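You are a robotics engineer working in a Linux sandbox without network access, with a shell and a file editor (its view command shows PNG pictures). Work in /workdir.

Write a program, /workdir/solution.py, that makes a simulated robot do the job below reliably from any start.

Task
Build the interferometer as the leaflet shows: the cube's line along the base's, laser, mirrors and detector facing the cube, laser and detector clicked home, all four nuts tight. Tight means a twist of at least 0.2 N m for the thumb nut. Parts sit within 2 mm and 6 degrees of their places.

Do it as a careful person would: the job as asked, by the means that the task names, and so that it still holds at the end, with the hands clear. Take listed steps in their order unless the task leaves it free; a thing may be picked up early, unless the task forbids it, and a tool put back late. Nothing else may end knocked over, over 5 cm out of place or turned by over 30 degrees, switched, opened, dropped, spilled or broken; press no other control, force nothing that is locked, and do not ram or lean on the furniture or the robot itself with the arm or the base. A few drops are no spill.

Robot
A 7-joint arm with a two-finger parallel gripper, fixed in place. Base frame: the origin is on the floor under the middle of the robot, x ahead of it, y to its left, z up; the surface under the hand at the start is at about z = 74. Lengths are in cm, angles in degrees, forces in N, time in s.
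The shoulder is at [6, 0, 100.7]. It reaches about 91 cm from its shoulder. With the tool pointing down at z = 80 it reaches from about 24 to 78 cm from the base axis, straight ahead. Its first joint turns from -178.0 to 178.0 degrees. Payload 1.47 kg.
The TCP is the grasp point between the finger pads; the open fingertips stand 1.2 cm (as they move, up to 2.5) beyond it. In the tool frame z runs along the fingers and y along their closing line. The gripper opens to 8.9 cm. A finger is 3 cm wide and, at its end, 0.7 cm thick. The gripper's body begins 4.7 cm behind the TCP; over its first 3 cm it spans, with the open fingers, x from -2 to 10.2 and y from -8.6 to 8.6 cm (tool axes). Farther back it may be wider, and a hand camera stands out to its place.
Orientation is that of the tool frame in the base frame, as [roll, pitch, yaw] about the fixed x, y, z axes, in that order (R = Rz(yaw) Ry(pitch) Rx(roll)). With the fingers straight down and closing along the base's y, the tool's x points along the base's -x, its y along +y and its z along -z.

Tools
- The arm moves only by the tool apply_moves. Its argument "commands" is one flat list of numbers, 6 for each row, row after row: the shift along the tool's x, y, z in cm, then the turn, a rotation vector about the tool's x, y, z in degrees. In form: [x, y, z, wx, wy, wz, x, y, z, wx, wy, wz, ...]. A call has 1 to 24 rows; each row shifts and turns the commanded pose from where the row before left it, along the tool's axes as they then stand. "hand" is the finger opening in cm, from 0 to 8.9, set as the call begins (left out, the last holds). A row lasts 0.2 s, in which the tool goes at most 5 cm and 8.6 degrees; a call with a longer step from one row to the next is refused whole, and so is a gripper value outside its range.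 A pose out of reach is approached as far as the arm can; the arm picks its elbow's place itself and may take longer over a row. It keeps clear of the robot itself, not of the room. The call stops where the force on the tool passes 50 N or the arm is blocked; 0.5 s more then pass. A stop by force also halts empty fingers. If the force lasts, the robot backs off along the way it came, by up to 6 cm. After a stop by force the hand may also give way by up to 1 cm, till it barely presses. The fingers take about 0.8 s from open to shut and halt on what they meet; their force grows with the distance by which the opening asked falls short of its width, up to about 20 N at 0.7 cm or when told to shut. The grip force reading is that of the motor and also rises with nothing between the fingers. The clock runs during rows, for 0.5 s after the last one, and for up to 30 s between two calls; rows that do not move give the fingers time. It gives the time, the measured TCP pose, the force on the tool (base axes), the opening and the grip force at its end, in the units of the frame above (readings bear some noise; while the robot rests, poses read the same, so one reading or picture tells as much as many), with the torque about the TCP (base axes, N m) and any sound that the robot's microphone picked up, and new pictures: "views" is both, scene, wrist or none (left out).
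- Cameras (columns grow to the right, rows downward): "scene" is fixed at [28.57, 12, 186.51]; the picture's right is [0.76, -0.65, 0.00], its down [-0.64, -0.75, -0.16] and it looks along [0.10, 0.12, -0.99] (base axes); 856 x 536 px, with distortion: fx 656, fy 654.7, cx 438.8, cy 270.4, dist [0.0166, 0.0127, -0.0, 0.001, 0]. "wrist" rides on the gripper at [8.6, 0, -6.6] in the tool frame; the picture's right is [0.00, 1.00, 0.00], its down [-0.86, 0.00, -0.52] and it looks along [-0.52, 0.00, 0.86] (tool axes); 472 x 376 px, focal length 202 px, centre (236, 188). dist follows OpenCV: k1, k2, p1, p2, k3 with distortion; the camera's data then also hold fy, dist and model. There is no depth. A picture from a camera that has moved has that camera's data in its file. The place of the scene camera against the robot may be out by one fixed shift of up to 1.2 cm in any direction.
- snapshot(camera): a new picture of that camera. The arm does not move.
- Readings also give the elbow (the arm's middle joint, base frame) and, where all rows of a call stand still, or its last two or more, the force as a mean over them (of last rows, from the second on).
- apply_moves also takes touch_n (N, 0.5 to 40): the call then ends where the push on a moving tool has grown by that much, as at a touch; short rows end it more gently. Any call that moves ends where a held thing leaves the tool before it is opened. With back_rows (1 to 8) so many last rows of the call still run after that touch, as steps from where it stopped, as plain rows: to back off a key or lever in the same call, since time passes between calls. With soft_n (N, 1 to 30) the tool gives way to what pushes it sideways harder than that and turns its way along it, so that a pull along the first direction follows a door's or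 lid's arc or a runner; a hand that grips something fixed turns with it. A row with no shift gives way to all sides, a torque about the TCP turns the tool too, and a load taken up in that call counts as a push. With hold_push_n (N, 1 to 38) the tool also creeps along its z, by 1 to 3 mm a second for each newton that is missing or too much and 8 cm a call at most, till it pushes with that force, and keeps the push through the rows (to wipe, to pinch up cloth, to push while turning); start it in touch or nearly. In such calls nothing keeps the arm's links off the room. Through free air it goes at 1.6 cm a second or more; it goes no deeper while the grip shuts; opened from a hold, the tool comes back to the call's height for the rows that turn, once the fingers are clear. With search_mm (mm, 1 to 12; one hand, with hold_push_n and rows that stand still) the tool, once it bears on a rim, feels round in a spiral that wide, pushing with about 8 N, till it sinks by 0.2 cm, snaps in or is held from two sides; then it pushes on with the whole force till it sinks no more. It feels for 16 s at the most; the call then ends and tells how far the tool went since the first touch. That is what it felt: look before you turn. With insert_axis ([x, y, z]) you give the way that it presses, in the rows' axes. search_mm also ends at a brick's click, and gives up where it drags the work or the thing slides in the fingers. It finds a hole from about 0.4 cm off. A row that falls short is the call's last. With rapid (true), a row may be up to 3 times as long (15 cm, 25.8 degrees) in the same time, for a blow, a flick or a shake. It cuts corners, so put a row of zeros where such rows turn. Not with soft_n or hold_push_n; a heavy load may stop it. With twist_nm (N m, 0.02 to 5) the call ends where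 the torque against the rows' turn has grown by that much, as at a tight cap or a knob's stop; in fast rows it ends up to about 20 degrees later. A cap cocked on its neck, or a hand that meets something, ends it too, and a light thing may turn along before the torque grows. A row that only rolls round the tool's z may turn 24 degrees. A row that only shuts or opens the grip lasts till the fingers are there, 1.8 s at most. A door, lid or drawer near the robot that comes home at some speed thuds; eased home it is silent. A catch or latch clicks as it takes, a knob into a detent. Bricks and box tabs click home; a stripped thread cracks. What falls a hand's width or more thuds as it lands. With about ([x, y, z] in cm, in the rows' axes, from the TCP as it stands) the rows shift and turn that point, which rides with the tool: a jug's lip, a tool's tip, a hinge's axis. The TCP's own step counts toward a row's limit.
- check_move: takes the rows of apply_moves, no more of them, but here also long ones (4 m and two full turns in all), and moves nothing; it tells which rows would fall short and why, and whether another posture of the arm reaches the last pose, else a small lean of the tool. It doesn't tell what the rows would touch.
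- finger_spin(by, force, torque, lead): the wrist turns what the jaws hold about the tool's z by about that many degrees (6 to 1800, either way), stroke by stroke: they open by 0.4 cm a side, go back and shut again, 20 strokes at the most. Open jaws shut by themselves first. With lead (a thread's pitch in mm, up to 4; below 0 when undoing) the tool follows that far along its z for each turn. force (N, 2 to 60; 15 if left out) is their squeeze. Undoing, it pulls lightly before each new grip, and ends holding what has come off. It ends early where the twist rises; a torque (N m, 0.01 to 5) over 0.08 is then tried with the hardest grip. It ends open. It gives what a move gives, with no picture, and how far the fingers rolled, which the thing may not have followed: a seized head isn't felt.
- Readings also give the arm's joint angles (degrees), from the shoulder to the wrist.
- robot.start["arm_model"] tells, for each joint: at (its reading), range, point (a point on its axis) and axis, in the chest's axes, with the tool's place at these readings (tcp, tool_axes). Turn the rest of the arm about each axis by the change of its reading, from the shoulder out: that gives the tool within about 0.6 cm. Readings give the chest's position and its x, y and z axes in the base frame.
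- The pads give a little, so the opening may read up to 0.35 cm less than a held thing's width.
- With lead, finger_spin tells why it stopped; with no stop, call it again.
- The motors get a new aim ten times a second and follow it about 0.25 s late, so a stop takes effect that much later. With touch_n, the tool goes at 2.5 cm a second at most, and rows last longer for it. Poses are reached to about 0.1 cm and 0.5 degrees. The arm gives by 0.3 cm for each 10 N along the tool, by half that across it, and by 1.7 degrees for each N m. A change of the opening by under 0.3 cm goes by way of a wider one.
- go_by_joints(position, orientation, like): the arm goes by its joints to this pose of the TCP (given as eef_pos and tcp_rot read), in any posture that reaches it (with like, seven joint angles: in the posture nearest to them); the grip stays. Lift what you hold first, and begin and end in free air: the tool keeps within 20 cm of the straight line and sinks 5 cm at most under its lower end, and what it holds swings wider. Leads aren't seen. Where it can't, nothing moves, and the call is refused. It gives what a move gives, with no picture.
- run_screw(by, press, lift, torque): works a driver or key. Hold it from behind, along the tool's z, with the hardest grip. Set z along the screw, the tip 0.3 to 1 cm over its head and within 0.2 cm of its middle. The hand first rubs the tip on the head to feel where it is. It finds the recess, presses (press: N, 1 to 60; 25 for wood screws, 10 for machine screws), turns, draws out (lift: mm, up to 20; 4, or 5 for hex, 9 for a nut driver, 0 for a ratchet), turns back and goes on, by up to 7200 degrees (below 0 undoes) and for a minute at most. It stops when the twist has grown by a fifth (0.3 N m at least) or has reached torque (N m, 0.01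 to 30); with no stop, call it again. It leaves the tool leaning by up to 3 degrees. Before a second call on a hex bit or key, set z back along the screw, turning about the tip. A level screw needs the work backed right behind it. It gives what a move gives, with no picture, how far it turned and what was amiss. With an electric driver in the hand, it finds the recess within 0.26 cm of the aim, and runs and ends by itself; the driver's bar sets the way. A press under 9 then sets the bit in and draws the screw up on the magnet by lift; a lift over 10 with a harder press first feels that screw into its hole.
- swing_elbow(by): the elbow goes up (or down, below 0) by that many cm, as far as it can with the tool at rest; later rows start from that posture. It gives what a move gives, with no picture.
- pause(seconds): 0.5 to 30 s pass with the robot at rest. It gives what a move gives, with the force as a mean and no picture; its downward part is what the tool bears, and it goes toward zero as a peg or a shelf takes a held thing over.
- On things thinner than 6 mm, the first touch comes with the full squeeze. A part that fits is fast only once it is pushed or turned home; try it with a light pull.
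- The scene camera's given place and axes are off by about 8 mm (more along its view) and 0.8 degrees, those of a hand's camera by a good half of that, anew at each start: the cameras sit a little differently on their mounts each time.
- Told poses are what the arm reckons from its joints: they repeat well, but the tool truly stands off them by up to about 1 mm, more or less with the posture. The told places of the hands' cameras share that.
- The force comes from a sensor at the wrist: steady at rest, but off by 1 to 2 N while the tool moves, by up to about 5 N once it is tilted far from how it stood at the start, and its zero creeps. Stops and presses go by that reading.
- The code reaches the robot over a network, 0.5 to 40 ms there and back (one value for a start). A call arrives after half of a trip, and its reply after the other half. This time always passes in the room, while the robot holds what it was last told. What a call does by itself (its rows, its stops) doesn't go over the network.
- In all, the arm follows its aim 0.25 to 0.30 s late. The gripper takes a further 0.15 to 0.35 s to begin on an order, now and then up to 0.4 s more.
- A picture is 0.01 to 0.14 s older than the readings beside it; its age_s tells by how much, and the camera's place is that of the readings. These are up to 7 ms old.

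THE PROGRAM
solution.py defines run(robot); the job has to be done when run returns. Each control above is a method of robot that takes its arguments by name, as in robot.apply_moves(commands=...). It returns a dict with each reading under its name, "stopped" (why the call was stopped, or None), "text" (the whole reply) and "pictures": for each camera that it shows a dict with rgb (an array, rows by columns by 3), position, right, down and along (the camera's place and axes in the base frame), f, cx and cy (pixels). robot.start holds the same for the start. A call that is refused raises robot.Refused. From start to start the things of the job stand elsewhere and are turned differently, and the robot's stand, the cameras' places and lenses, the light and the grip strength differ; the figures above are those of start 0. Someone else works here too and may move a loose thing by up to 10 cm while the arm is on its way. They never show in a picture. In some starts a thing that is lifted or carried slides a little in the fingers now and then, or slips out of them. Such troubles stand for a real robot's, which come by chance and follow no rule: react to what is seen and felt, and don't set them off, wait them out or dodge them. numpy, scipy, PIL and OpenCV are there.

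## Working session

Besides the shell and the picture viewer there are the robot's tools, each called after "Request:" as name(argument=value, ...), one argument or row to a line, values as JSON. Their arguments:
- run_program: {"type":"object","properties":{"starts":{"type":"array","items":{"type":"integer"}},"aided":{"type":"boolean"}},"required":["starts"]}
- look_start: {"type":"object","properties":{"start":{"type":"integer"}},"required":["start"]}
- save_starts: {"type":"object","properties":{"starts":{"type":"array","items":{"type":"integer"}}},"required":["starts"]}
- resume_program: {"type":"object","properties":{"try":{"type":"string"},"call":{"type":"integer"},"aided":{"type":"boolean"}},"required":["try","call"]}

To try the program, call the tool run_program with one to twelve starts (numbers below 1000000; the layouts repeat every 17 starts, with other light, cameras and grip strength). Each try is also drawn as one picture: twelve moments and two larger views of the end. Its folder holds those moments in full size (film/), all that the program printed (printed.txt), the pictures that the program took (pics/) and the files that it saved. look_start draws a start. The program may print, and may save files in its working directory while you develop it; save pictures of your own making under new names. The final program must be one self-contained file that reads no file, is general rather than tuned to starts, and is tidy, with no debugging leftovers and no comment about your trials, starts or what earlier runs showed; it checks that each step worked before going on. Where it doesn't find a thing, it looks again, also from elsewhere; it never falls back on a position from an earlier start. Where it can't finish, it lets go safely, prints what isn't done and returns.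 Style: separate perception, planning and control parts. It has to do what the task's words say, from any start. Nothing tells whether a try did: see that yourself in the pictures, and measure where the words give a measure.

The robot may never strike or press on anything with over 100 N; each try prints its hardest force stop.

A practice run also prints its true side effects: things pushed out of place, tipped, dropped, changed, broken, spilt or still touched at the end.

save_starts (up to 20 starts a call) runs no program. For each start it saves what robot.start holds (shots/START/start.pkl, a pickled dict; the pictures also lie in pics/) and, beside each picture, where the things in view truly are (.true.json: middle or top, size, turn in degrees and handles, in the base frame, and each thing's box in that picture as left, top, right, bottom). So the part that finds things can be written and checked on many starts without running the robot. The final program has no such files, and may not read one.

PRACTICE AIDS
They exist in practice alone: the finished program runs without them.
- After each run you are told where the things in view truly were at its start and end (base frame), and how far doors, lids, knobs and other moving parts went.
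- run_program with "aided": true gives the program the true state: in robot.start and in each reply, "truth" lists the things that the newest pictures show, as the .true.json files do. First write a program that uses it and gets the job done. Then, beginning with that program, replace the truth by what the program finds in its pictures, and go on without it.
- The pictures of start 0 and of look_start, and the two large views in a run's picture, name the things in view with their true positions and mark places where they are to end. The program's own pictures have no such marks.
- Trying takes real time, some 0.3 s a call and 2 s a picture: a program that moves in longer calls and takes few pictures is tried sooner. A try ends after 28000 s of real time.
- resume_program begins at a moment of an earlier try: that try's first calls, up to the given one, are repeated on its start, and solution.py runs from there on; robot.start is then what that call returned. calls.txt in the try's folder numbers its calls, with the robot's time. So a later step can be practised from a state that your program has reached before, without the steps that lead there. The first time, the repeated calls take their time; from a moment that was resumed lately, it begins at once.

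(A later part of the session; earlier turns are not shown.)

```bash
cd /workdir; cat src/26_survey.py
```

```text
def bench_outline(views, world):
    """The convex outline of the bench top, as far as the views show it."""
    grid = bench_grid(world, 0.3)
    votes, seen = np.zeros((2,) + grid.shape[:2], np.float32)
    for view in views:
        free = (view.hand_depth > 99).astype(np.float32)
        near = (np.sum((grid - view.camera.p) ** 2, axis=2) / 900) ** -2
        votes += near * view.sample(free * (ANY_LIGHT[MATERIAL["bench"]][view.codes] > 1), grid)
        seen += near * view.sample(free, grid)
    top = cv2.morphologyEx((votes > 0.5 * seen + 0.02).astype(np.uint8), cv2.MORPH_OPEN, np.ones((5, 5)))
    _, labels, stats, _ = cv2.connectedComponentsWithStats(top)
    large = (stats[labels, cv2.CC_STAT_AREA] > 1000) & (top > 0)
    if not large.any():
        raise Trouble("the bench top was not seen")
    return cv2.approxPolyDP(cv2.convexHull(grid[large][:, :2].astype(np.float32)), 0.25, True)[:, 0].astype(float)


def with_depth(sights):
    return [(sight.view, sight.depth) for sight in sights]


def edge_match(kind, pose, sights, slack, **options):
    """The match that fitting the edges leads to."""
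    pose, edges = fit_edges(kind.shape, pose, with_depth(sights), slack, faint=kind.faint, **options)
    return replace(rate(kind, pose, sights), edges=edges)


def find_large(kind, sights, world):
    """The best match for a large thing anywhere on the bench."""
    spots = bench_grid(world, 2.0).reshape(-1, 3)
    x, y = world.base.pose.local(spots)[:, :2].T
    spots = spots[(np.abs(x) < 25) & (y > 10) & (y < 40) if kind is LEAFLET else
                  world.open_to(spots, 4) & (world.support(spots) <= world.table)]
    pose = search(kind, spots, sights, 2.0, 15 if kind in (TRAY, BOARD) else 8, 12, 80)[0].pose
    pose = climb(kind.shape, pose, sights, np.array([0.4, 0.4, 0, 0, 0, 2]))
    return edge_match(kind, pose, sights, np.array([0.5, 0.5, 0.01, 0.01, 0.01, 2]))


def settle(kind, pose):
    """The pose with the side that is nearly uppermost turned truly up."""
    ups = np.array(kind.ups) @ pose.R.T
    up = ups[ups[:, 2].argmax()] if kind.period else pose.R[:, 2] * np.sign(pose.R[2, 2])
    if not kind.period and abs(pose.R[2, 2]) < 0.7:
        up = unit(EZ - pose.R[:, 2] * pose.R[2, 2])
    return Pose(pose.p, swing(up, EZ) @ pose.R)


def polish(kind, pose, sights):
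    """Fits all six degrees of freedom, by colour and then by edges."""
    pose = climb(kind.shape, pose, sights, np.array([0.12, 0.12, 0.12, 7, 7, 5]), rounds=10)
    pose, edges = fit_edges(kind.shape, pose, with_depth(sights), np.array([0.2, 0.2, 0.2, 6, 6, 6]))
    if kind.reversible and pose.tilt > 90:
        pose = pose @ Pose(R=turn(EX, 180))
    resting = settle(kind, pose)
    if resting.gap(pose)[1] < 6:
        resting, support = fit_edges(kind.shape, resting, with_depth(sights), np.array([0.2, 0.2, 0.1, 0.01, 0.01, 6]),
                                     reaches=(2, 1.5, 1.5))
        if support > edges - 0.04:
            pose, edges = resting, support
    return replace(rate(kind, pose, sights), edges=edges)


def apart(a, b):
    return float(np.linalg.norm((a - b)[:2]))


def candidates(kind, points, sights, world):
    """For each distinct point, the likeliest resting poses of the kind there and the sights that show them."""
    found, done = [], []
    for point in points:
        near = best_sights(sights, np.r_[point[:2], world.perch(point) + 1.4], 3)
        if near and all(apart(point, other) > 1.2 for other in done):
            done.append(point)
            options = search_near(kind, point, near, world, keep=2)
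            best = options[0]
            if best.quality > 0.03:
                best.edges = fit_edges(kind.shape, best.pose, with_depth(near), np.array([0.2, 0.2, 0.2, 3, 3, 6]))[1]
                found.append((best, near))
    return found


SLANTS = [unit(up) for up in itertools.product(range(-2, 3), repeat=3) if up.count(0) < 2 and max(map(abs, up)) == 2]


def examine(match, sights, world):
    """The exact pose and posture of a thing that was roughly matched, from close sights."""
    kind = match.kind
    options = search_near(kind, match.pose.p, sights, world, radius=0.5, keep=7)
    options += search(kind, np.array([np.r_[match.pose.p[:2], world.support(match.pose.p) + 0.3]]), sights,
                      0.5, 20, 2, 120, (EZ,))
    best = max((polish(kind, option.pose, sights) for option in options), key=lambda option: option.merit)
    if best.edges < 0.42 and best.quality > 0.1:        # it may be propped up on something, any way round
        options = search_near(kind, best.pose.p, sights, world, radius=0.5, keep=5, ups=SLANTS[::1 if kind.period else 4])
        propped = max((polish(kind, option.pose, sights) for option in options), key=lambda option: option.merit)
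        debug("propped", kind.name, f"q{best.quality:.2f} e{best.edges:.2f} m{best.merit:.0f} -> t{propped.pose.tilt:.0f} q{propped.quality:.2f} e{propped.edges:.2f} m{propped.merit:.0f}")
        if propped.merit > 1.15 * best.merit and propped.edges > best.edges + 0.05:
            best = propped
    return best


def weight_of(match, sights):
    """A match's merit per area of the thing that the sights show, to compare matches from different sights."""
    return match.merit / max(sum(sight.worth(match.pose.p) for sight in sights) * sights[0].view.f ** 2, 1)


def identify(world, views, centre, radius, exact=False):
    """Replaces what is believed about the small loose things near the centre by what the views show."""
    before = [thing for thing in world.things
              if thing.kind in SMALL_KINDS and not thing.built_in and apart(thing.pose.p, centre) < radius]
    world.things = [thing for thing in world.things if thing not in before]
    world.leads = [lead for lead in world.leads if apart(lead.pose.p, centre) > radius / 2]
    sights = [Sight(view, world) for view in views]
    kinds = [kind for kind in SMALL_KINDS if world.wanted(kind)]
    peaks = {tell: blobs(tell, sights, world, centre, radius) for tell in {tell for kind in kinds for tell in kind.tells}}
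    rough = []
    for kind in kinds:
        count = 3 if exact else 2 * world.wanted(kind) + 6
        points = [thing.pose.p for thing in before if thing.kind is kind]
        rough += candidates(kind, points + [point for tell in kind.tells for point in peaks[tell][:count]], sights, world)
    rough.sort(key=lambda entry: -weight_of(*entry))
    while rough:
        rivals = [entry for entry in rough if apart(entry[0].pose.p, rough[0][0].pose.p) < 1.5]
        rough = [entry for entry in rough if not any(entry is rival for rival in rivals)]
        if exact and rivals[0][0].quality > 0.08:
            firsts = {match.kind: (match, near) for match, near in rivals[::-1] if match.merit > 0.4 * rivals[0][0].merit}
            rivals = sorted(((examine(match, near, world), near) for match, near in firsts.values()),
                            key=lambda entry: -weight_of(*entry))
        best = rivals[0][0]
        taken = any(solid.distance(best.pose.p) < 0.1 for thing in world.things for solid in thing.solids
                    if thing.kind is not BASE)
        debug("match", best.kind.name, world.base.pose.local(best.pose.p), f"t{best.pose.tilt:.0f} q{best.quality:.2f} e{best.edges:.2f}",
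              f"w{weight_of(*rivals[0]):.2f}", [f"{m.kind.name} {weight_of(m, n):.2f}" for m, n in rivals[1:]], taken)
        like_shadow = "grey" in best.kind.tells and world.on_base(best.pose.p) and best.edges + best.quality / 3 < 0.56
        if not taken and not like_shadow and best.quality > 0.12 and best.edges > (0.3 if exact else 0.15):
            pose = best.pose.raised(max(world.table + best.kind.rest_height(best.pose.R) - best.pose.p[2], 0))
            world.things.append(Thing(best.kind, pose, weight=weight_of(*rivals[0])))
            rivals = rivals[1:]
        if not exact:
            world.leads += [Thing(match.kind, match.pose, weight=weight_of(match, near)) for match, near in rivals]
    world.leads += [thing for thing in before if apart(thing.pose.p, centre) > radius / 2
                    and all(apart(thing.pose.p, other.pose.p) > 1.5 for other in world.loose(thing.kind))]


def find_lid(sights, world):
    points = blobs("black", sights, world, world.base.pose.p, np.inf)[:12]
    found = candidates(LID, points, sights, world)
    return max(found, key=lambda entry: weight_of(*entry))[0] if found else None


def map_bench(world, views):
    """Finds all loose things anew, the large ones first so that they explain their own pixels."""
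    world.things = [thing for thing in world.things if thing.built_in or thing is world.base]
    world.leads, world.taken = [], []
    for kind in (TRAY, LEAFLET, BOARD, WALL, LID):
        if kind in (TRAY, LEAFLET, BOARD) or world.wanted(kind):
            sights = [Sight(view, world) for view in views]
            match = find_lid(sights, world) if kind is LID else find_large(kind, sights, world)
            if kind in (WALL, LID) and not (match and match.quality > kind.doubt + 0.15 and match.edges > 0.25):
                spots = bench_grid(world, 1.8).reshape(-1, 3)
                fallen = find_fallen(kind, spots[world.open_to(spots, 2)], sights, world)
                match = fallen if not match or fallen.merit > 1.15 * match.merit else match
            if match and match.quality > kind.doubt:
                world.things.append(Thing(kind, match.pose))
    identify(world, views, world.base.pose.p, np.inf)


def refit(thing, views, world, reach=0.4):
    """The match of a thing that lies as it did, within some reach of where it is believed to be."""
    sights = [Sight(view, world, [thing]) for view in views]
    spin = math.degrees(reach / max(thing.kind.radius, 3))
    pose = climb(thing.kind.shape, thing.pose, sights, np.array([reach / 2, reach / 2, 0, 0, 0, spin / 2]))
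    return edge_match(thing.kind, pose, sights, np.array([0.3, 0.3, 0.01, 0.01, 0.01, 4]))


def still_there(thing, view, world):
    """Whether a view agrees with where a thing is believed to lie; one in which it would be hidden does."""
    if thing.kind in SMALL_KINDS and Sight(view, world, [thing]).shows(thing.pose.p) < 0.5:
        return True
    match = refit(thing, [view], world)
    debug("last look", match.pose.p - thing.pose.p, f"{match.pose.gap(thing.pose)[1]:.1f} q{match.quality:.2f} e{match.edges:.2f}")
    return match.edges > 0.2 and match.quality + match.edges > 0.3 and match.pose.gap(thing.pose)[0] < 0.35


def fit_large(kind, pose, sights, world):
    """The match of the wall or the lid near a pose: flat on the bench unless the pictures speak against that."""
    pose = climb(kind.shape, pose, sights, np.array([0.7, 0.7, 0.7, 5, 5, 4]), rounds=16)
    free = edge_match(kind, pose, sights, np.array([0.5, 0.5, 0.5, 5, 5, 4]), reaches=(6, 4, 3, 2, 1.5, 1.5))
    lying = settle(kind, free.pose)
    lying = lying.raised(world.table + kind.rest_height(lying.R) - lying.p[2])
    lying = edge_match(kind, lying, sights, np.array([0.5, 0.5, 0.01, 0.01, 0.01, 4]))
    return lying if lying.edges > free.edges - 0.07 and lying.quality > free.quality - 0.2 else free


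def find_fallen(kind, spots, sights, world):
    """The best match of the wall or the lid over the spots, however it has come to lie on other things."""
    leans = [np.eye(3)] + [turn(axis, angle) for axis in turn(EZ, np.arange(0, 360, 45)) @ EX for angle in (9, 18, 28, 40)]
    rests = [(R, kind.rest_height(R)) for R in leans] + [(np.eye(3), kind.half[2] + top) for top in (2.5, 4.6, 6.6)]
    spins, scores, poses = turn(EZ, np.arange(0, kind.period, 8)), [], []
    for (lean, height), spin in itertools.product(rests, spins):
        places, R = spots + height * EZ, spin @ lean
        score = np.dot((1, 0.3), colour_scores(kind.shape, places, np.tile(R, (len(places), 1, 1)), sights, 60))
        scores.append(score.max())
        poses.append(Pose(places[score.argmax()], R))
    rough = [rate(kind, climb(kind.shape, poses[k], sights, np.array([0.8, 0.8, 0.8, 5, 5, 4]), 10, 200), sights)
             for k in np.argsort(scores)[-250:]]
    rough.sort(key=lambda match: -match.score)
    return max((fit_large(kind, match.pose, sights, world) for match in rough[:8]), key=lambda match: match.merit)


def examine_large(thing, views, world):
    """The match of the wall or the lid from close by; if it is not where it was, of where it has got to."""
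    kind, sights = thing.kind, [Sight(view, world, [thing]) for view in views]
    options = [refit(thing, views, world, 1.0)]
    if options[0].edges < 0.5 or thing.pose.tilt > 0.5:
        options.append(fit_large(kind, thing.pose, sights, world))
    if max(match.edges for match in options) < 0.45:
        options.append(find_fallen(kind, grid_around(thing.pose.p, 13, 1.3) + world.table * EZ, sights, world))
    debug("large options", [f"e{m.edges:.2f} q{m.quality:.2f} t{m.pose.tilt:.0f}" for m in options])
    return max(options, key=lambda match: match.edges + 0.3 * match.quality - 0.04 * (match.pose.tilt > 0.5))


def track_base(world, views):
    """Follows the base if it has been nudged, and evens out small differences; tells whether it was recognised."""
    solids = [solid for thing in world.things if thing.kind is not LID for solid in thing.solids]
    sights = [(view, np.minimum(view.cast(solids)[0], view.hand_depth)) for view in views]
    last, slack, best = world.base.pose, np.array([0.5, 0.5, 0.002, 0.002, 0.002, 2]), (None, -1)
    for reaches in ((2.5, 2, 1.5, 1.5), (6, 4, 3, 2, 1.5, 1.5), (14, 10, 7, 5, 3, 2, 1.5, 1.5)):
        if best[1] < 0.45:
            fit = fit_edges(BASE.shape, last, sights, slack, reaches=reaches, faint=BASE.faint)
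            best = fit if fit[1] > best[1] + 0.08 else best
    pose, edges = best
    debug("base", last.local(pose.p), f"{wrap(pose.yaw - last.yaw):.2f} e{edges:.2f}")
    if edges > 0.34:
        moved = edges > 0.45 and np.linalg.norm(pose(STUDS) - last(STUDS), axis=1).max() > 0.45
        share = 1 if moved else len(views) / (len(views) + 2.5)
        world.move_base(level(last.p + share * (pose.p - last.p) * (1, 1, 0), last.yaw + share * wrap(pose.yaw - last.yaw)))
    return edges > 0.34


def find_moved_base(world, views):
    """Looks for the base within a hand's breadth of its last place; tells whether it was recognised."""
    last = world.base.pose
    sights = [Sight(view, world, [thing for thing in world.things if thing.built_in] + [world.base]) for view in views]
    spots = grid_around(last.p, 12, 1.0) + last.p[2] * EZ
    yaws = np.arange(-40, 41, 5)
    places, turns = np.tile(spots, (len(yaws), 1)), np.repeat(turn(EZ, yaws) @ last.R, len(spots), axis=0)
    best = colour_scores(BASE.shape, places, turns, sights, 200)[0].argmax()
    world.move_base(climb(BASE.shape, Pose(places[best], turns[best]), sights, np.array([0.6, 0.6, 0, 0, 0, 3])))
    found = track_base(world, views)
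    if not found:
        world.move_base(last)
    return found


def in_seat(thing, goal, views, world):
    """Whether the views show the thing at its goal, and not resting higher or askew."""
    kind, sights = thing.kind, [Sight(view, world, [thing]) for view in views]
    lean = 4 if kind in SMALL_KINDS else 1.5
    fits = [edge_match(kind, goal.raised(height), sights, np.array([0.1, 0.1, 0.15, lean, lean, lean]))
            for height in (0, 0.3, 0.6, 1.0)]
    match = max(fits, key=lambda fit: fit.edges - 0.1 * fit.pose.gap(goal)[0])
    points = np.zeros((1, 3)) if kind in SMALL_KINDS else flat(-9, 9, -7.5, 7.5, 0)
    proud = (match.pose(points) - goal(points))[:, 2].max()
    debug("seated?", kind.name, goal.local(match.pose.p), f"t{match.pose.tilt:.1f} proud {proud:.2f} q{match.quality:.2f}", [f"{fit.edges:.2f}" for fit in fits])
    return (match.edges > 0.33 and match.edges + match.quality > 0.3 and proud < 0.23
            and apart(match.pose.p, goal.p) < 0.33 and match.pose.tilt < 6)


def find_in_hand(thing, expected, view, world):
    """The held thing's pose in the tool's frame, where the picture shows it, and the share of its edges found."""
    kind, axes, sights = thing.kind, view.tool.R, [Sight(view, world, [thing])]
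    slack = np.array([0.15, 0.02, 0.15, 0.3, 3, 2 if kind is LID else 0.3])
    start = view.tool @ expected
    other = climb(kind.shape, start, sights, 2 * slack, axes=axes) if kind in SMALL_KINDS else start.raised(-0.35)
    fits = [fit_edges(kind.shape, pose, with_depth(sights), slack, axes, faint=kind.faint) for pose in (start, other)]
    pose, edges = fits[1] if fits[1][1] > fits[0][1] + 0.08 else fits[0]
    debug("hand", [f"{(p.p - start.p) @ axes} {Rotation.from_matrix(p.R @ start.R.T).as_rotvec(degrees=True) @ axes} {e:.2f}" for p, e in fits])
    return view.tool.inv() @ pose, edges


def follow_in_hand(thing, seen, view, world):
    """The same for a thing that was seen in the fingers before, and may since have slid down or pivoted."""
    kind, axes, sights = thing.kind, view.tool.R, [Sight(view, world, [thing])]
    start, pivot = view.tool @ seen, view.tool(1.2 * EZ)
    slack, step = np.array([0.2, 0.02, 0.2, 0.3, 5, 2 if kind is LID else 0.3]), 10 if kind in SMALL_KINDS else 2.5
    fits = [edge_match(kind, Pose(pivot + R @ (start.p - pivot) - depth * EZ, R @ start.R), sights, slack,
                       axes=axes, reaches=(3, 2, 1.5, 1.5))
            for R in turn(axes[:, 1], step * np.arange(-3, 4)) for depth in (0, 0.35, 0.75, 1.15)]
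    best = max(fits, key=lambda fit: fit.edges + 0.3 * fit.quality - np.dot((0.12, 0.045 / step), fit.pose.gap(start)))
    return view.tool.inv() @ best.pose, best.edges


def sunk_in_hand(thing, seen, view, world):
    """How far the held thing has slid straight down from where it was seen in the tool's frame."""
    start, sights = view.tool @ seen, with_depth([Sight(view, world, [thing])])
    fits = [fit_edges(thing.kind.shape, start.raised(-depth), sights, np.array([0.01, 0.01, 0.3, 0.05, 0.05, 0.05]),
                      reaches=(2, 1.5, 1.5)) for depth in (0, 0.3, 0.6)]
    pose, edges = max(fits, key=lambda fit: fit[1] - 0.15 * fit[0].gap(start)[0])
    return start.p[2] - pose.p[2] if edges > 0.35 else 0.0


def seen_shift(kind, before, after):
    """How far a thing has moved between two poses in the tool's frame, across the camera's line of sight."""
    corners = kind.shape.solids[kind.handles[0]].corners
    if not kind.period:
        corners = np.outer((-1, 1), kind.half[2] * EZ)
    shift, rays = after(corners) - before(corners), unit(before(corners) - CAMERA_SEAT)
    return float(np.linalg.norm(np.cross(shift, rays), axis=1).mean())
```

View /workdir/w/m.png

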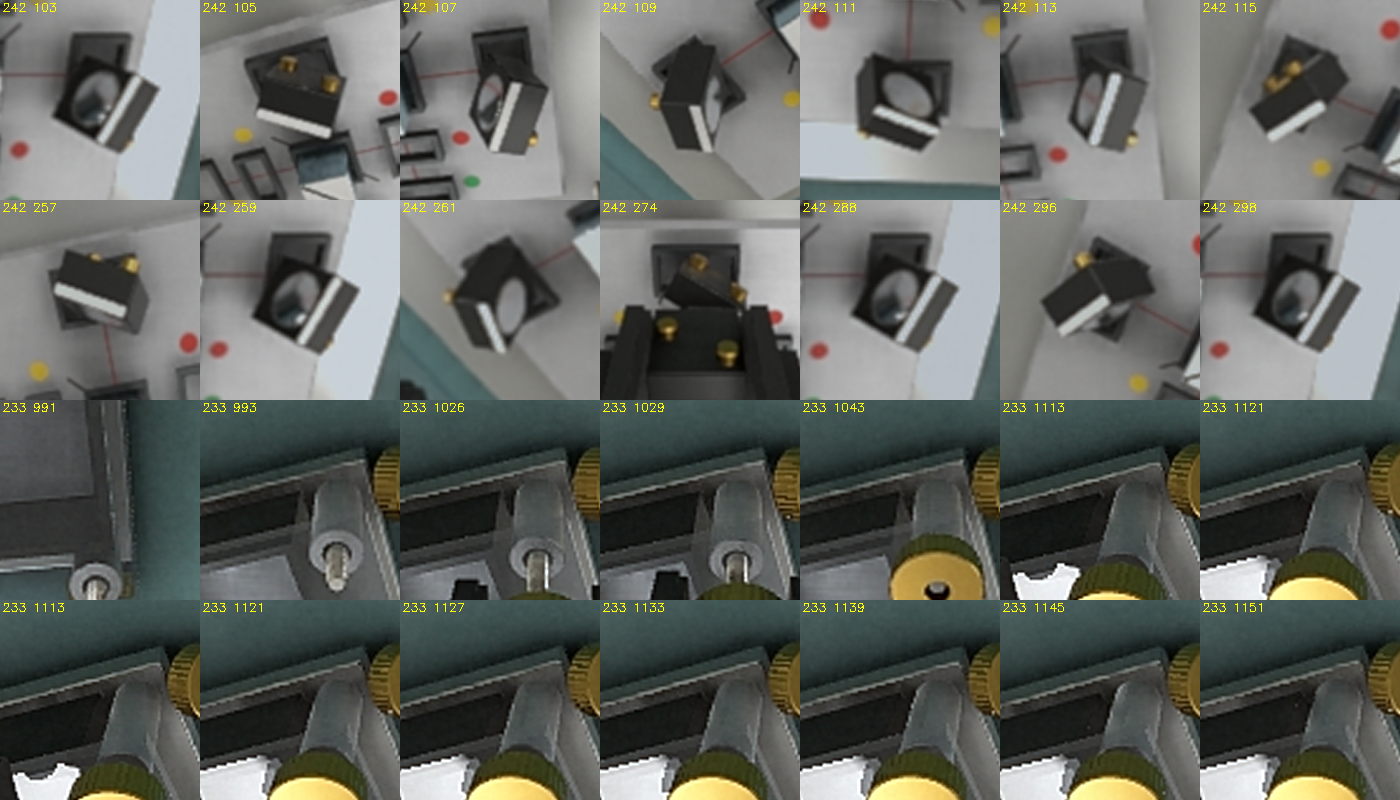

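```bash
cd /workdir; cat src/22_fit.py
```

```text
def colour_scores(shape, places, turns, sights, count=None):
    """For a batch of poses: the pixels that speak for the shape less those against it, and all its pixels."""
    chosen = np.flatnonzero(shape.materials != MATERIAL["any"])
    share = 1.0
    if count and count < len(chosen):
        share = len(chosen) / count
        chosen = np.random.default_rng(0).choice(chosen, count, replace=False)
    points, normals = shape.points[chosen].astype(np.float32), shape.normals[chosen].astype(np.float32)
    offsets, areas = (points * normals).sum(1), (shape.areas[chosen] * share).astype(np.float32)
    materials, which = np.unique(shape.materials[chosen], return_inverse=True)
    scores, seen = np.zeros(len(places)), np.zeros(len(places))
    for start, sight in itertools.product(range(0, len(places), 400), sights):
        view, part = sight.view, slice(start, start + 400)
        if sight is sights[0]:
            rows = 2 * which + (turns[part, 2] @ normals.T > 0.55)
        (width, height), (cx, cy) = view.size, view.centre.astype(np.float32) + 0.5
        R = (sight.camera.R.T @ turns[part]).astype(np.float32)
        p = sight.camera.local(places[part]).astype(np.float32)
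        x, y, z = [R[:, k] @ points.T + p[:, k:k + 1] for k in range(3)]
        scale = np.float32(view.f) / np.maximum(z, 1)
        pixel = (np.clip(y * scale + cy, 0, height - 1).astype(np.int32) * width
                 + np.clip(x * scale + cx, 0, width - 1).astype(np.int32))
        facing = np.maximum(-np.einsum("nij,ni->nj", R, p) @ normals.T - offsets, 0)
        weight = facing * areas * scale * scale * scale * (sight.depth.ravel()[pixel] > np.maximum(z - 0.6, 1))
        scores[part] += (weight * sight.stacked(tuple(materials))[pixel + rows * (width * height)]).sum(1) / view.f
        seen[part] += weight @ (areas > 0) / view.f
    return scores / 100, seen


def climb(shape, pose, sights, spread, rounds=8, count=500, axes=np.eye(3)):
    """Improves the pose's colour score by trying ever smaller random changes (three shifts, three turns)."""
    random, spread = np.random.default_rng(1), np.r_[spread[:3], np.radians(spread[3:])]
    for _ in range(rounds):
        twists = random.normal(size=(24, 6)) * spread @ np.kron(np.eye(2), axes).T
        twists = np.vstack([twists, -twists, np.zeros(6)])
        turns = Rotation.from_rotvec(twists[:, 3:]).as_matrix() @ pose.R
        scores = colour_scores(shape, pose.p + twists[:, :3], turns, sights, count)[0]
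        best = np.argsort(-scores)[:6]
        weights = np.array([6, 4, 3, 2, 1, 1]) * (scores[best] >= scores[-1])
        pose, spread = pose.nudged(weights @ twists[best] / weights.sum()), spread * 0.8
    return pose


@dataclass
class Match:
    """A pose found for a kind of thing, its colour score, and that score per pixel."""
    kind: Kind
    pose: Pose
    score: float
    quality: float
    edges: float = 0.0

    @property
    def merit(self):
        """The score, with found edges and the usual way up counting for it."""
        return self.score * (0.5 + self.edges) * (1.06 if self.pose.tilt < 30 else 1)


def rate(kind, pose, sights):
    scores, seen = colour_scores(kind.shape, pose.p[None], pose.R[None], sights)
    return Match(kind, pose, scores[0], scores[0] / (seen[0] + 10))


def resting_turns(kind, step, ups):
    """The ways in which a kind can lie on a level surface, in steps of yaw."""
    turns = []
    for up in ups:
        span = (kind.period or step) if abs(up[2]) > 0.99 else 360
        turns += list(turn(EZ, np.arange(0, span, step)) @ swing(up, EZ))
    return np.array(turns)


def grid_around(point, radius, step):
    steps = np.arange(-round(radius / step), round(radius / step) + 1) * step
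    return np.array([(point[0] + x, point[1] + y, 0) for x in steps for y in steps if math.hypot(x, y) <= radius + 1e-6])


def search(kind, spots, sights, cell, yaw_step, keep, count, ups=None):
    """The best resting poses of a kind over the spots (points of the surface that it lies on)."""
    turns = resting_turns(kind, yaw_step, ups or kind.ups)
    places = (spots[None] + np.array([kind.rest_height(R) for R in turns])[:, None, None] * EZ).reshape(-1, 3)
    turns = np.repeat(turns, len(spots), axis=0)
    (scores, seen), matches = colour_scores(kind.shape, places, turns, sights, count), []
    if kind is WALL:        # it is so thin that even the nearest pose may miss most of it
        scores = (scores - 300) / (seen + 300)
    while len(matches) < keep and np.isfinite(scores).any():
        best = scores.argmax()
        pose = climb(kind.shape, Pose(places[best], turns[best]), sights, np.array([cell, cell, 0, 0, 0, yaw_step]) * 0.6)
        matches.append(rate(kind, pose, sights))
        if kind.period:
            twins = turns[best] @ turn(EZ, np.arange(0, 360, kind.period))
            alike = np.einsum("nij,kij->nk", turns, twins).max(1) > 1 + 2 * math.cos(math.radians(2.5 * yaw_step))
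        else:
            along = turns[:, :, 2] @ turns[best][:, 2]
            alike = (np.abs(along) if kind.reversible else along) > math.cos(math.radians(2.5 * yaw_step))
        scores[alike & (np.linalg.norm(places - places[best], axis=1) < 4 * cell)] = -np.inf
    return sorted(matches, key=lambda match: -match.merit)


def best_sights(sights, point, count):
    ranked = sorted(((sight.worth(point), k) for k, sight in enumerate(sights)), reverse=True)
    return [sights[k] for worth, k in ranked[:count] if worth > 0]


def search_near(kind, point, sights, world, radius=1.0, keep=3, ups=None):
    spots = grid_around(point, radius, 0.5)
    heights = [np.full(len(spots), world.table)] if kind is LID else [world.support(spots), world.perch(spots)]
    spots = np.unique(np.vstack([np.c_[spots[:, :2], height] for height in heights]), axis=0)
    return search(kind, spots, sights, 0.5, 6 if kind is LID else 20, keep, 120, ups)


def bench_grid(world, cell, centre=np.zeros(3), radius=np.inf):
    """Points of the bench top round a centre, as a grid along the base's axes."""
    corners = world.base.pose.local(np.c_[world.outline, np.zeros(len(world.outline))])
    middle = world.base.pose.local(centre)
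    low, high = np.maximum(corners.min(0) - 2, middle - radius), np.minimum(corners.max(0) + 2, middle + radius)
    x, y = np.meshgrid(*[np.arange(low[k], max(high[k], low[k] + 2), cell) for k in (0, 1)])
    return world.base.pose(np.dstack([x, y, np.full(x.shape, -DECK_HEIGHT)]))


def blobs(material, sights, world, centre, radius, least=0.08):
    """Places where unexplained pixels of a material gather, the strongest first."""
    grid = bench_grid(world, 0.4, centre, radius + 3)
    grid[..., 2] = world.support(grid)
    best = np.zeros(grid.shape[:2], np.float32)
    for points in (grid + 0.8 * EZ, grid + 2.2 * EZ, np.dstack([grid[..., :2], world.perch(grid) + 1.4])):
        total, weight = np.zeros_like(best), np.zeros_like(best)
        for sight in sights:
            free = sight.view.sample(sight.depth, points) > sight.camera.local(points)[..., 2] - 1
            near = free / (np.sum((points - sight.camera.p) ** 2, axis=2) / 900) ** 2
            total += near * sight.view.sample(sight.evidence(MATERIAL[material]).max(0).clip(0).astype(np.float32), points)
            weight += near
        mean = total / (weight + 0.1) / 100
        best = np.maximum(best, cv2.GaussianBlur(mean, (0, 0), 1.3) - cv2.GaussianBlur(mean, (0, 0), 6))
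    peaks = (best >= cv2.dilate(best, np.ones((7, 7)))) & (best > least) & world.open_to(grid, -1.5)
    peaks &= np.linalg.norm((grid - centre)[..., :2], axis=2) < radius
    return grid[peaks][np.argsort(-best[peaks])]


def match_edges(view, shape, pose, reach, depth=None):
    """For the shape's visible edge points: the points, the picture's normals, the offsets along them
    to the strongest change of colour nearby, and how strong that is."""
    camera = view.camera
    edges = shape.edges @ pose.R.T
    points = edges[:, 0] + pose.p
    facing = np.einsum("nkj,nj->nk", edges[:, 2:], unit(camera.p - points))
    shown = np.where(shape.smooth, facing[:, 0] * facing[:, 1] < 0, facing.max(1) > 0.12)
    pixels = view.project(points)
    shown &= np.all((pixels > reach + 2) & (pixels < np.array(view.size) - reach - 3), axis=1)
    if depth is not None:
        u, v = np.round(pixels[shown]).astype(int).T
        shown[shown] = depth[v, u] > camera.local(points[shown])[:, 2] - 0.3
    points, pixels = points[shown], pixels[shown]
    if not len(points):
        return points, pixels, np.zeros(0), np.zeros(0)
    along = unit(view.project(points + 0.05 * edges[shown, 1]) - pixels)
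    across = along[:, ::-1] * [1, -1]
    steps = np.arange(-reach - 1, reach + 1.01, 0.5)
    profile = 0
    for aside in (-1, 0, 1):
        uv = ((pixels + aside * along)[:, None] + steps[:, None] * across[:, None]).astype(np.float32)
        profile = profile + cv2.remap(view.tone, uv[..., 0], uv[..., 1], cv2.INTER_CUBIC) / 3
    change = np.linalg.norm(profile[:, 2:] - profile[:, :-2], axis=2)
    before, here, after, steps = change[:, :-2], change[:, 1:-1], change[:, 2:], steps[2:-2]
    peaks = here * (here >= before) * (here >= after) * np.exp(-(steps / reach) ** 2)
    pick = np.arange(len(points)), peaks.argmax(1)
    bend = np.minimum(before[pick] - 2 * here[pick] + after[pick], -1e-6)
    offsets = steps[pick[1]] + np.clip(0.25 * (before[pick] - after[pick]) / bend, -0.25, 0.25)
    return points, across, offsets, here[pick] * (peaks[pick] > 0)


def fit_edges(shape, pose, sights, slack, axes=np.eye(3), reaches=(3, 2.5, 2, 1.5, 1.5), faint=7.0):
    """Moves the pose till the shape's edges lie on those of the pictures.

    sights are (view, depth of what may hide the shape); slack is how far the pose may stray, three
    shifts and three turns along the given axes. Returns the pose and the share of edges found.
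    """
    frame = np.kron(np.eye(2), axes)
    stiffness = frame @ np.diag(1 / np.r_[slack[:3], np.radians(slack[3:])] ** 2) @ frame.T
    strayed, support = np.zeros(6), 0.0
    for reach in reaches:
        rows, offsets, strengths = [], [], []
        for view, depth in sights:
            points, across, offset, strength = match_edges(view, shape, pose, reach, depth)
            camera = view.camera
            local = camera.local(points)
            slope = np.c_[across, -(across * local[:, :2]).sum(1) / local[:, 2]] * view.f / local[:, 2:] @ camera.R.T
            rows.append(np.c_[slope, np.cross(points - pose.p, slope)])
            offsets.append(offset)
            strengths.append(strength)
        J, offsets, strengths = np.vstack(rows), np.concatenate(offsets), np.concatenate(strengths)
        if len(J) < 8:
            return pose, 0.0
        trust = np.clip((strengths / faint - 0.5) / 1.5, 0, 1)
        step = np.zeros(6)
        for scale in (1, 0.5, 0.3, 0.25):
            weight = trust / (1 + ((offsets - J @ step) / (scale * reach)) ** 2)
            step = np.linalg.solve(J.T * weight @ J + stiffness, J.T * weight @ offsets - stiffness @ strayed)
        pose, strayed = pose.nudged(step), strayed + step
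        support = float(np.mean(trust * np.exp(-((offsets - J @ step) / 0.7) ** 2)))
    return pose, support
```

```bash
cd /workdir; cat src/12_kit.py src/32_clear.py
```

```text
@dataclass(eq=False)
class Kind:
    """One sort of thing: its shape, the sides that it can have uppermost, and its symmetries."""
    shape: Shape
    ups: tuple = (EZ,)
    period: float = 360         # it looks the same after this turn about its own z; 0 if round
    reversible: bool = False    # it looks the same upside down
    tells: tuple = ()           # the materials that give it away
    faint: float = 7.0          # the least change of colour that counts as one of its edges
    doubt: float = 0.22         # the least quality of a true match, for the large things
    footing: int = None         # how many of its solids it rests on, if not all
    handles: tuple = (0,)       # the solids that it may be held by
    knobbly: bool = False       # its front and back cannot be gripped
    bite: float = 1.4           # how far down the fingers best reach round it

    @property
    def name(self):
        return self.shape.name

    @property
    def half(self):
        return self.shape.half

    @property
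    def radius(self):
        return float(np.linalg.norm(self.half[:2])) if self.period else float(self.half[0])

    def uprightness(self, R):
        """1 if it stands with axes R, about 0 if it lies, less the more turns it takes to stand it up."""
        if self.reversible:
            return abs(R[2, 2])
        return R[2, 2] - 0.7 * abs(R[2, 1]) * self.knobbly

    def rest_height(self, R):
        """Height of the origin over the surface that the thing lies on with axes R."""
        depths = []
        for solid in self.shape.solids[:self.footing]:
            up = (R @ solid.pose.R)[2]
            across = math.hypot(up[0], up[1]) * solid.half[0] if solid.round else np.abs(up[:2]) @ solid.half[:2]
            depths.append(across + abs(up[2]) * solid.half[2] - R[2] @ solid.pose.p)
        return max(depths)


def slide(name, colour, window, pane="any"):
    shape = Shape(name).box((0.8, 2.4, 2.8), colour).spot(EZ, (0, 0, 1.4), 0.13, "any")
    shape.spot(-EZ, (0, 0, -1.4), 0.13, "any", edges=False)
    for side in (EX, -EX):
        shape.spot(side, 0.4 * side + 0.25 * EZ, window, "pane")
        if pane != "any":
            shape.spot(side, 0.4 * side + 0.25 * EZ, window - 0.17, pane, edges=False)
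    return Kind(shape, (EZ, -EZ, EX, EY), 180, tells=(colour,))


def cube():
    shape = Shape("cube", 0.12).box((2, 2, 2.2), "glass").patch(EZ, flat(-1, 1, -1, 1, 1.1), "white", edges=False)
    shape.patch(EZ, flat(-1.25, 1.25, -0.16, 0.16, 1.1) @ turn(EZ, -45), "any", edges=False)
    shape.patch(EZ, flat(-1.2, 1.2, -0.08, 0.08, 1.1) @ turn(EZ, -45), "stroke")
    shape.solids.append(block((-0.99, -0.99, 1), (0.99, 0.99, 1.101), "white"))
    return Kind(shape, (EZ, -EZ, EX, EY), 180, tells=("white", "glass"))


def mirror():
    shape = Shape("mirror").box((1.4, 2.6, 2.8), "black").patch(EZ, flat(0.35, 0.7, -1.3, 1.3, 1.4), "white")
    shape.spot(EX, (0.7, 0, 0.25), 1.05, "silver")
    for y, z in ((0.8, 0.75), (-0.8, -0.55)):
        shape.cylinder(0.28, 0.4, "brass", (-0.9, y, z), EX, edges=False)
        shape.spot(-EX, (-0.7, y, z), 0.35, "any", edges=False)
    return Kind(shape, (EZ, -EZ, EX, -EX, EY, -EY), tells=("black",), knobbly=True)


def detector():
    shape = Shape("detector").box((0.8, 2.6, 2.8), "green").patch(EZ, flat(0.08, 0.4, -1.3, 1.3, 1.4), "white")
    shape.box((0.2, 1.0, 1.0), "black", (0.5, 0, 0.25), edges=False).spot(EX, (0.6, 0, 0.25), 0.35, "any", edges=False)
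    shape.spot(EX, (0.4, 0, 0.25), 0.6, "any", edges=False)
    for side in (EX, -EX):
        pins = [0.4 * side + (0, y, z) for y, z in ((-1.1, -1.4), (1.1, -1.4), (1.1, -0.8), (-1.1, -0.8))]
        shape.patch(side, pins, "pins", edges=False)
    return Kind(shape, (EZ, -EZ, EX, -EX, EY, -EY), tells=("green",), knobbly=True)


def laser():
    shape = Shape("laser").box((2.8, 2, 2.6), "brass").patch(EZ, flat(-1.2, 1.2, -0.82, 0.82, 1.3), "yellow", edges=False)
    shape.patch(EZ, [(-0.8, -0.55, 1.3), (0.95, 0, 1.3), (-0.8, 0.55, 1.3)], "ink")
    shape.spot(EX, (1.4, 0, 0.35), 0.48, "ink").spot(EX, (1.4, 0, 0.35), 0.27, "red", edges=False)
    return Kind(shape, (EZ, -EZ, EX, -EX, EY, -EY), tells=("brass",))


def cartridge():
    shape = Shape("cartridge").cylinder(1.1, 2.6, "grey").spot(EZ, (0, 0, 1.3), 0.85, "orange")
    return Kind(shape, (EZ, -EZ, EX), 0, tells=("grey", "orange"))


def sleeve():
    shape = Shape("sleeve").cylinder(0.8, 3.6, "grey")
    for side in (EZ, -EZ):
        shape.spot(side, side * 1.8, 0.36, "any")
    return Kind(shape, (EZ, EX), 0, True, ("grey",))


def nut():
    """A knurled disc, the frame in its middle, on a narrower boss."""
    shape = Shape("nut").cylinder(1.25, 0.9, "brass").spot(EZ, (0, 0, 0.45), 0.275, "any")
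    shape.cylinder(0.65, 0.45, "brass", (0, 0, -0.675)).spot(-EZ, (0, 0, -0.9), 0.275, "any")
    return Kind(shape, (EZ, -EZ, EX), 0, tells=("brass",))


def wall():
    shape = Shape("wall", 0.6, 0.6)
    for side in (-1, 1):
        shape.box((19.2, 0.4, 3.6), "soot", (0, side * 7.7, 0), edges=False)
        shape.box((0.4, 15.0, 3.6), "soot", (side * 9.4, 0, 0), edges=False)
    for (x, y), sense in (((9.6, 7.9), 1), ((9.2, 7.5), -1)):
        shape.outline(flat(-x, x, -y, y, 1.8), sense).outline(flat(-x, x, -y, y, -1.8), sense, foot=True)
    return Kind(shape, period=180, reversible=True, doubt=0.05, handles=(0, 1, 2, 3), bite=2.2)


def lid():
    top = LID_THICKNESS / 2
    shape = Shape("lid", 0.3, 0.4).box((24, 17, LID_THICKNESS), "any", edges=False)
    shape.solids[0].material = "pane"
    corners = np.array(flat(-12, 12, -8.5, 8.5, top))
    for a, b in zip(corners, np.roll(corners, -1, axis=0)):
        shape.line(a, b, EZ, EZ)
    shape.patch(EZ, flat(-8.05, -2.97, -6.33, -4.67, top), "yellow")
    shape.cylinder(KNOB_RADIUS, KNOB_HEIGHT, "black", (0, 0, top + KNOB_HEIGHT / 2))
    shape.solids.append(block((-8.2, -6.5, 0), (-2.8, -4.5, top + 0.01), "yellow"))
    return Kind(shape, tells=("black",), handles=(1,), faint=4.0, bite=1.7)


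def board():
    shape = Shape("board", 0.8, 0.8).box((24.8, 12, 0.8), "board")
    shape.solids += [block((x - 1.4, y - 1.8, 0.4), (x + 1.4, y + 1.8, 0.8), "board")
                     for x in np.arange(-2, 3) * 4.96 for y in (-3, 3)]
    return Kind(shape, period=180)


def tray():
    shape = Shape("tray", 0.8, 0.8).box((23.7, 12.7, 0.4), "pink", edges=False)
    corners = flat(-11.85, 11.85, -6.35, 6.35, 0.65)
    shape.outline(corners, 1)
    for a, b in zip(corners, np.roll(corners, -1, axis=0)):
        shape.solids.append(block(a, (b - 0.4 * np.sign(a + b)) * (1, 1, 0), "pink"))
    return Kind(shape, period=180)


def leaflet():
    """A wedge-shaped stand; the frame lies in the middle of its face's lower edge."""
    shape = Shape("leaflet", 1.0, 1.0)
    up = turn(EX, LEAFLET_SLOPE)
    strip = np.array([(x, y, 0) for x in midpoints(42, 1.0) for y in np.arange(0.4, 4, 0.8)])
    shape.add_surface(strip @ up.T, up[:, 2], 42 * 4, "paper")
    shape.add_surface(-strip, EZ, -42 * 4, "paper")     # paper in front of the edge speaks against a pose
    shape.line((-21, 0, 0), (21, 0, 0), up[:, 2], up[:, 2])
    for x in (-21, 21):
        shape.line((x, 0, 0), up @ (x, 12, 0), up[:, 2], up[:, 2])
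    shape.solids = [block((-21, 0, 0), (21, 16, 0.2), "paper"),
                    Solid(Pose(up @ (0, 15, -8), up), np.array([21, 15, 8]), "paper")]
    return Kind(shape, footing=1)


def base():
    shape = Shape("base", 0.5, 0.25).box((24, 17, 1.4), "steel", (0, 0, -1.1), edges=False)
    shape.box((18.2, 14.8, 0.4), "steel", (0, 0, -0.2), edges=False).outline(flat(-12, 12, -8.5, 8.5, -0.48), 1)
    for kind, seat in SOCKETS:
        floor = level(seat.p * (1, 1, 0), seat.yaw)
        shape.solids.append(Solid(floor.raised(RIM / 2), np.r_[kind.half[:2] + 0.35, RIM / 2], "steel", not kind.period))
        for grow, sense, z in ((0.35, 1, RIM - 0.06), (0.35, 1, 0), (0.04, -1, RIM - 0.06)) if kind.period else ():
            x, y = kind.half[:2] + grow
            shape.outline(floor(flat(-x, x, -y, y, z)), sense, foot=not z)
    for stud in STUDS:
        shape.cylinder(0.27, STUD_TOP - PLATE_TOP, "any", stud + (STUD_TOP + PLATE_TOP) / 2 * EZ)
    for dot in DOTS:
        shape.spot(EZ, dot, DOT_RADIUS, "any")
    return Kind(shape, faint=5.0)


# The base's frame lies in the middle of its deck, with x from the laser to the cube.
DECK_HEIGHT, PLATE_TOP, STUD_TOP, RIM = 1.8, -0.4, 4.8, 0.5
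LID_THICKNESS, KNOB_RADIUS, KNOB_HEIGHT, LEAFLET_SLOPE = 0.5, 1.2, 2.2, 58.6
NUT_PITCH = 0.8                         # mm
TIGHT, NUT_TORQUE = 0.2, 0.27           # N m: what counts as tight, and what the nuts are turned to
STUDS = np.array(flat(-10.85, 10.85, -7.34, 7.34, 0))
DOTS = np.array([(-7.042, -2.18, 0), (-3.912, -2.18, 0), (-1.369, -2.18, 0),
                 (5.03, 3.016, 0), (5.03, -3.211, 0), (5.03, -5.838, 0)])
DOT_RADIUS = 0.42
DOT_COLOURS = [(180, 153, 82), (115, 82, 158), (65, 102, 172), (198, 171, 52), (178, 56, 51), (60, 140, 72)]

CUBE, MIRROR, DETECTOR, LASER, CARTRIDGE = cube(), mirror(), detector(), laser(), cartridge()
LENS, APERTURE = slide("lens", "blue", 0.93), slide("aperture", "purple", 0.3)
FILTER, WAVE_PLATE = slide("filter", "red", 0.97, "ruby"), slide("wave plate", "yellow", 0.8)
SLEEVE, NUT = sleeve(), nut()
WALL, LID, BOARD, TRAY, LEAFLET = wall(), lid(), board(), tray(), leaflet()

# The leaflet's steps in their order; a part's x is the way that it faces.
SOCKETS = [(kind, level((x, y, kind.half[2]), yaw)) for kind, x, y, yaw in (
    (CUBE, 2.6, 0, 0), (MIRROR, 7.4, 0, 180), (MIRROR, 2.6, 5.8, -90), (DETECTOR, 2.6, -6, 90), (LASER, -7.2, 0, 0),
    (LENS, -1.4, 0, 0), (APERTURE, -4, 0, 0), (CARTRIDGE, -5.5, 4.7, 0), (FILTER, 2.6, -3.3, 90),
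    (WAVE_PLATE, 2.6, 3.1, 90))]
STEPS = (SOCKETS + [(SLEEVE, level(stud + (PLATE_TOP + 1.8) * EZ)) for stud in STUDS]
         + [(WALL, level((0, 0, PLATE_TOP + 1.8))), (LID, level((0, 0, PLATE_TOP + 3.6 + LID_THICKNESS / 2)))]
         + [(NUT, level(stud + (PLATE_TOP + 4.5 + LID_THICKNESS) * EZ)) for stud in STUDS[[0, 2, 1, 3]]])
# How high over its seat a part first meets the base, and how high over it the part is carried in.
ENTRY_HEIGHTS = {kind: RIM for kind, _ in SOCKETS} | {SLEEVE: 5.2, WALL: 0.4, LID: 1.6, NUT: 1.1}
HOVER_HEIGHTS = {kind: 3.6 for kind, _ in SOCKETS} | {SLEEVE: 6.4, WALL: 6.0, LID: 3.4, NUT: 2.1}
BASE = base()
SMALL_KINDS = list(dict.fromkeys(kind for kind, _ in STEPS if kind not in (WALL, LID)))


def finger_reach(width):
    """How far the fingertips stand beyond the TCP; they swing on links as they close."""
    return math.sqrt(5.5 ** 2 - (width / 2 - 0.9) ** 2) - 3.0


def hand_solids(width, shut=None):
    """The gripper in the tool's frame; given 'shut', all that it sweeps as it closes to that width."""
    inner = (width if shut is None else shut) / 2
    tip, y = max(finger_reach(width), finger_reach(2 * inner)), width / 2
    fingers = [((1.5, inner, tip - 3.9), (-1.5, y + 0.7, tip)), ((0.9, y, tip - 4.2), (-0.9, y + 1.3, tip - 1.25)),
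               ((1.6, y, tip - 5.5), (-1.6, y + 1.9, tip - 3.9)), ((1.6, y - 0.5, -8), (-1.6, y + 4.2, tip - 5.2))]
    return ([block(np.multiply(a, (1, side, 1)), np.multiply(b, (1, side, 1))) for a, b in fingers for side in (1, -1)]
            + [block((-2, -5, -8), (2, 5, -4.6)), block((-4.5, -5.5, -29), (4.5, 5.5, -8))])


def fingertip_shadows(width):
    """Thin plates just beyond the outer part of each fingertip."""
    tip, y = finger_reach(width), width / 2
    return [block((-1.2, side * (y + 0.3), tip), (1.2, side * (y + 0.6), tip + 0.1)) for side in (1, -1)]


CAMERA_POD = block((2, -3, -14), (10.8, 3, -4.5))
CAMERA_SEAT = np.array([8.6, 0, -6.6])
WIDE_OPEN = 8.8
NOMINAL_TABLE = 74.0
BLANKET = 4.2       # no small loose part stands much higher than this over the bench


def box_gaps(p, R, half, q, S, size):
    """Gaps between pairs of boxes along their best separating axis; below 0 where they overlap."""
    T, t = np.einsum("nji,njk->nik", R, S), np.einsum("nji,nj->ni", R, q - p)
    A, i, j = np.abs(T), [1, 2, 0], [2, 0, 1]
    own = np.abs(t) - half - np.einsum("nij,nj->ni", A, size)
    other = np.abs(np.einsum("nij,ni->nj", T, t)) - size - np.einsum("nij,ni->nj", A, half)
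    crossed = (np.abs(t[:, j, None] * T[:, i] - t[:, i, None] * T[:, j]) - half[:, i, None] * A[:, j]
               - half[:, j, None] * A[:, i] - size[:, None, i] * A[:, :, j] - size[:, None, j] * A[:, :, i])
    crossed = np.where(A < 0.995, crossed / np.sqrt(np.maximum(1 - T ** 2, 0.009)), -np.inf)
    return np.maximum(np.maximum(own, other).max(1), crossed.max((1, 2)))


class Boxes:
    """Solids, stacked for quick tests of clearance."""

    FAR = 3.0

    def __init__(self, solids):
        self.p, self.R = np.array([s.pose.p for s in solids]), np.array([s.pose.R for s in solids])
        self.half, self.round = np.array([s.half for s in solids]), np.array([s.round for s in solids])
        self.top = self.p[:, 2] + (np.abs(self.R[:, 2]) * self.half).sum(1)

    def gaps(self, moving, pose=Pose()):
        """For each solid, its gap to the nearest of the moving ones at that pose (FAR at most)."""
        p, R = pose(moving.p), pose.R @ moving.R
        apart = np.abs(np.einsum("mnj,njk->mnk", p[:, None] - self.p, self.R)) - self.half
        a, b = np.nonzero(apart.max(2) < np.linalg.norm(moving.half, axis=1)[:, None] + self.FAR)
        gaps = box_gaps(p[a], R[a], moving.half[a], self.p[b], self.R[b], self.half[b])
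        close = self.round[b] & (gaps < 1)
        if close.any():     # a cylinder is what turned boxes have in common
            m, n = a[close], b[close]
            x, y, _ = np.einsum("nji,nj->in", self.R[n], R[m, :, 1])
            for extra in (0, 30, 60):
                turned = self.R[n] @ turn(EZ, np.degrees(np.arctan2(y, x)) + extra)
                gaps[close] = np.maximum(gaps[close], box_gaps(p[m], R[m], moving.half[m], self.p[n], turned, self.half[n]))
        least = np.full(len(self.p), self.FAR)
        np.minimum.at(least, b, gaps)
        return least

    def clearance(self, moving, pose=Pose()):
        return float(self.gaps(moving, pose).min())


@cache
def hand_boxes(width, shut=None):
    return Boxes(hand_solids(width, shut) + [CAMERA_POD])


def bench_solid(world, blanket=0.0):
    return block((-200, -200, world.table - 50), (200, 200, world.table + blanket))


def obstacles(world, without=None, blanket=0.0):
    """The bench top and all things on it."""
    return Boxes([bench_solid(world, blanket)] + world.bumps
                 + [solid for thing in world.things if thing is not without for solid in thing.solids])
```

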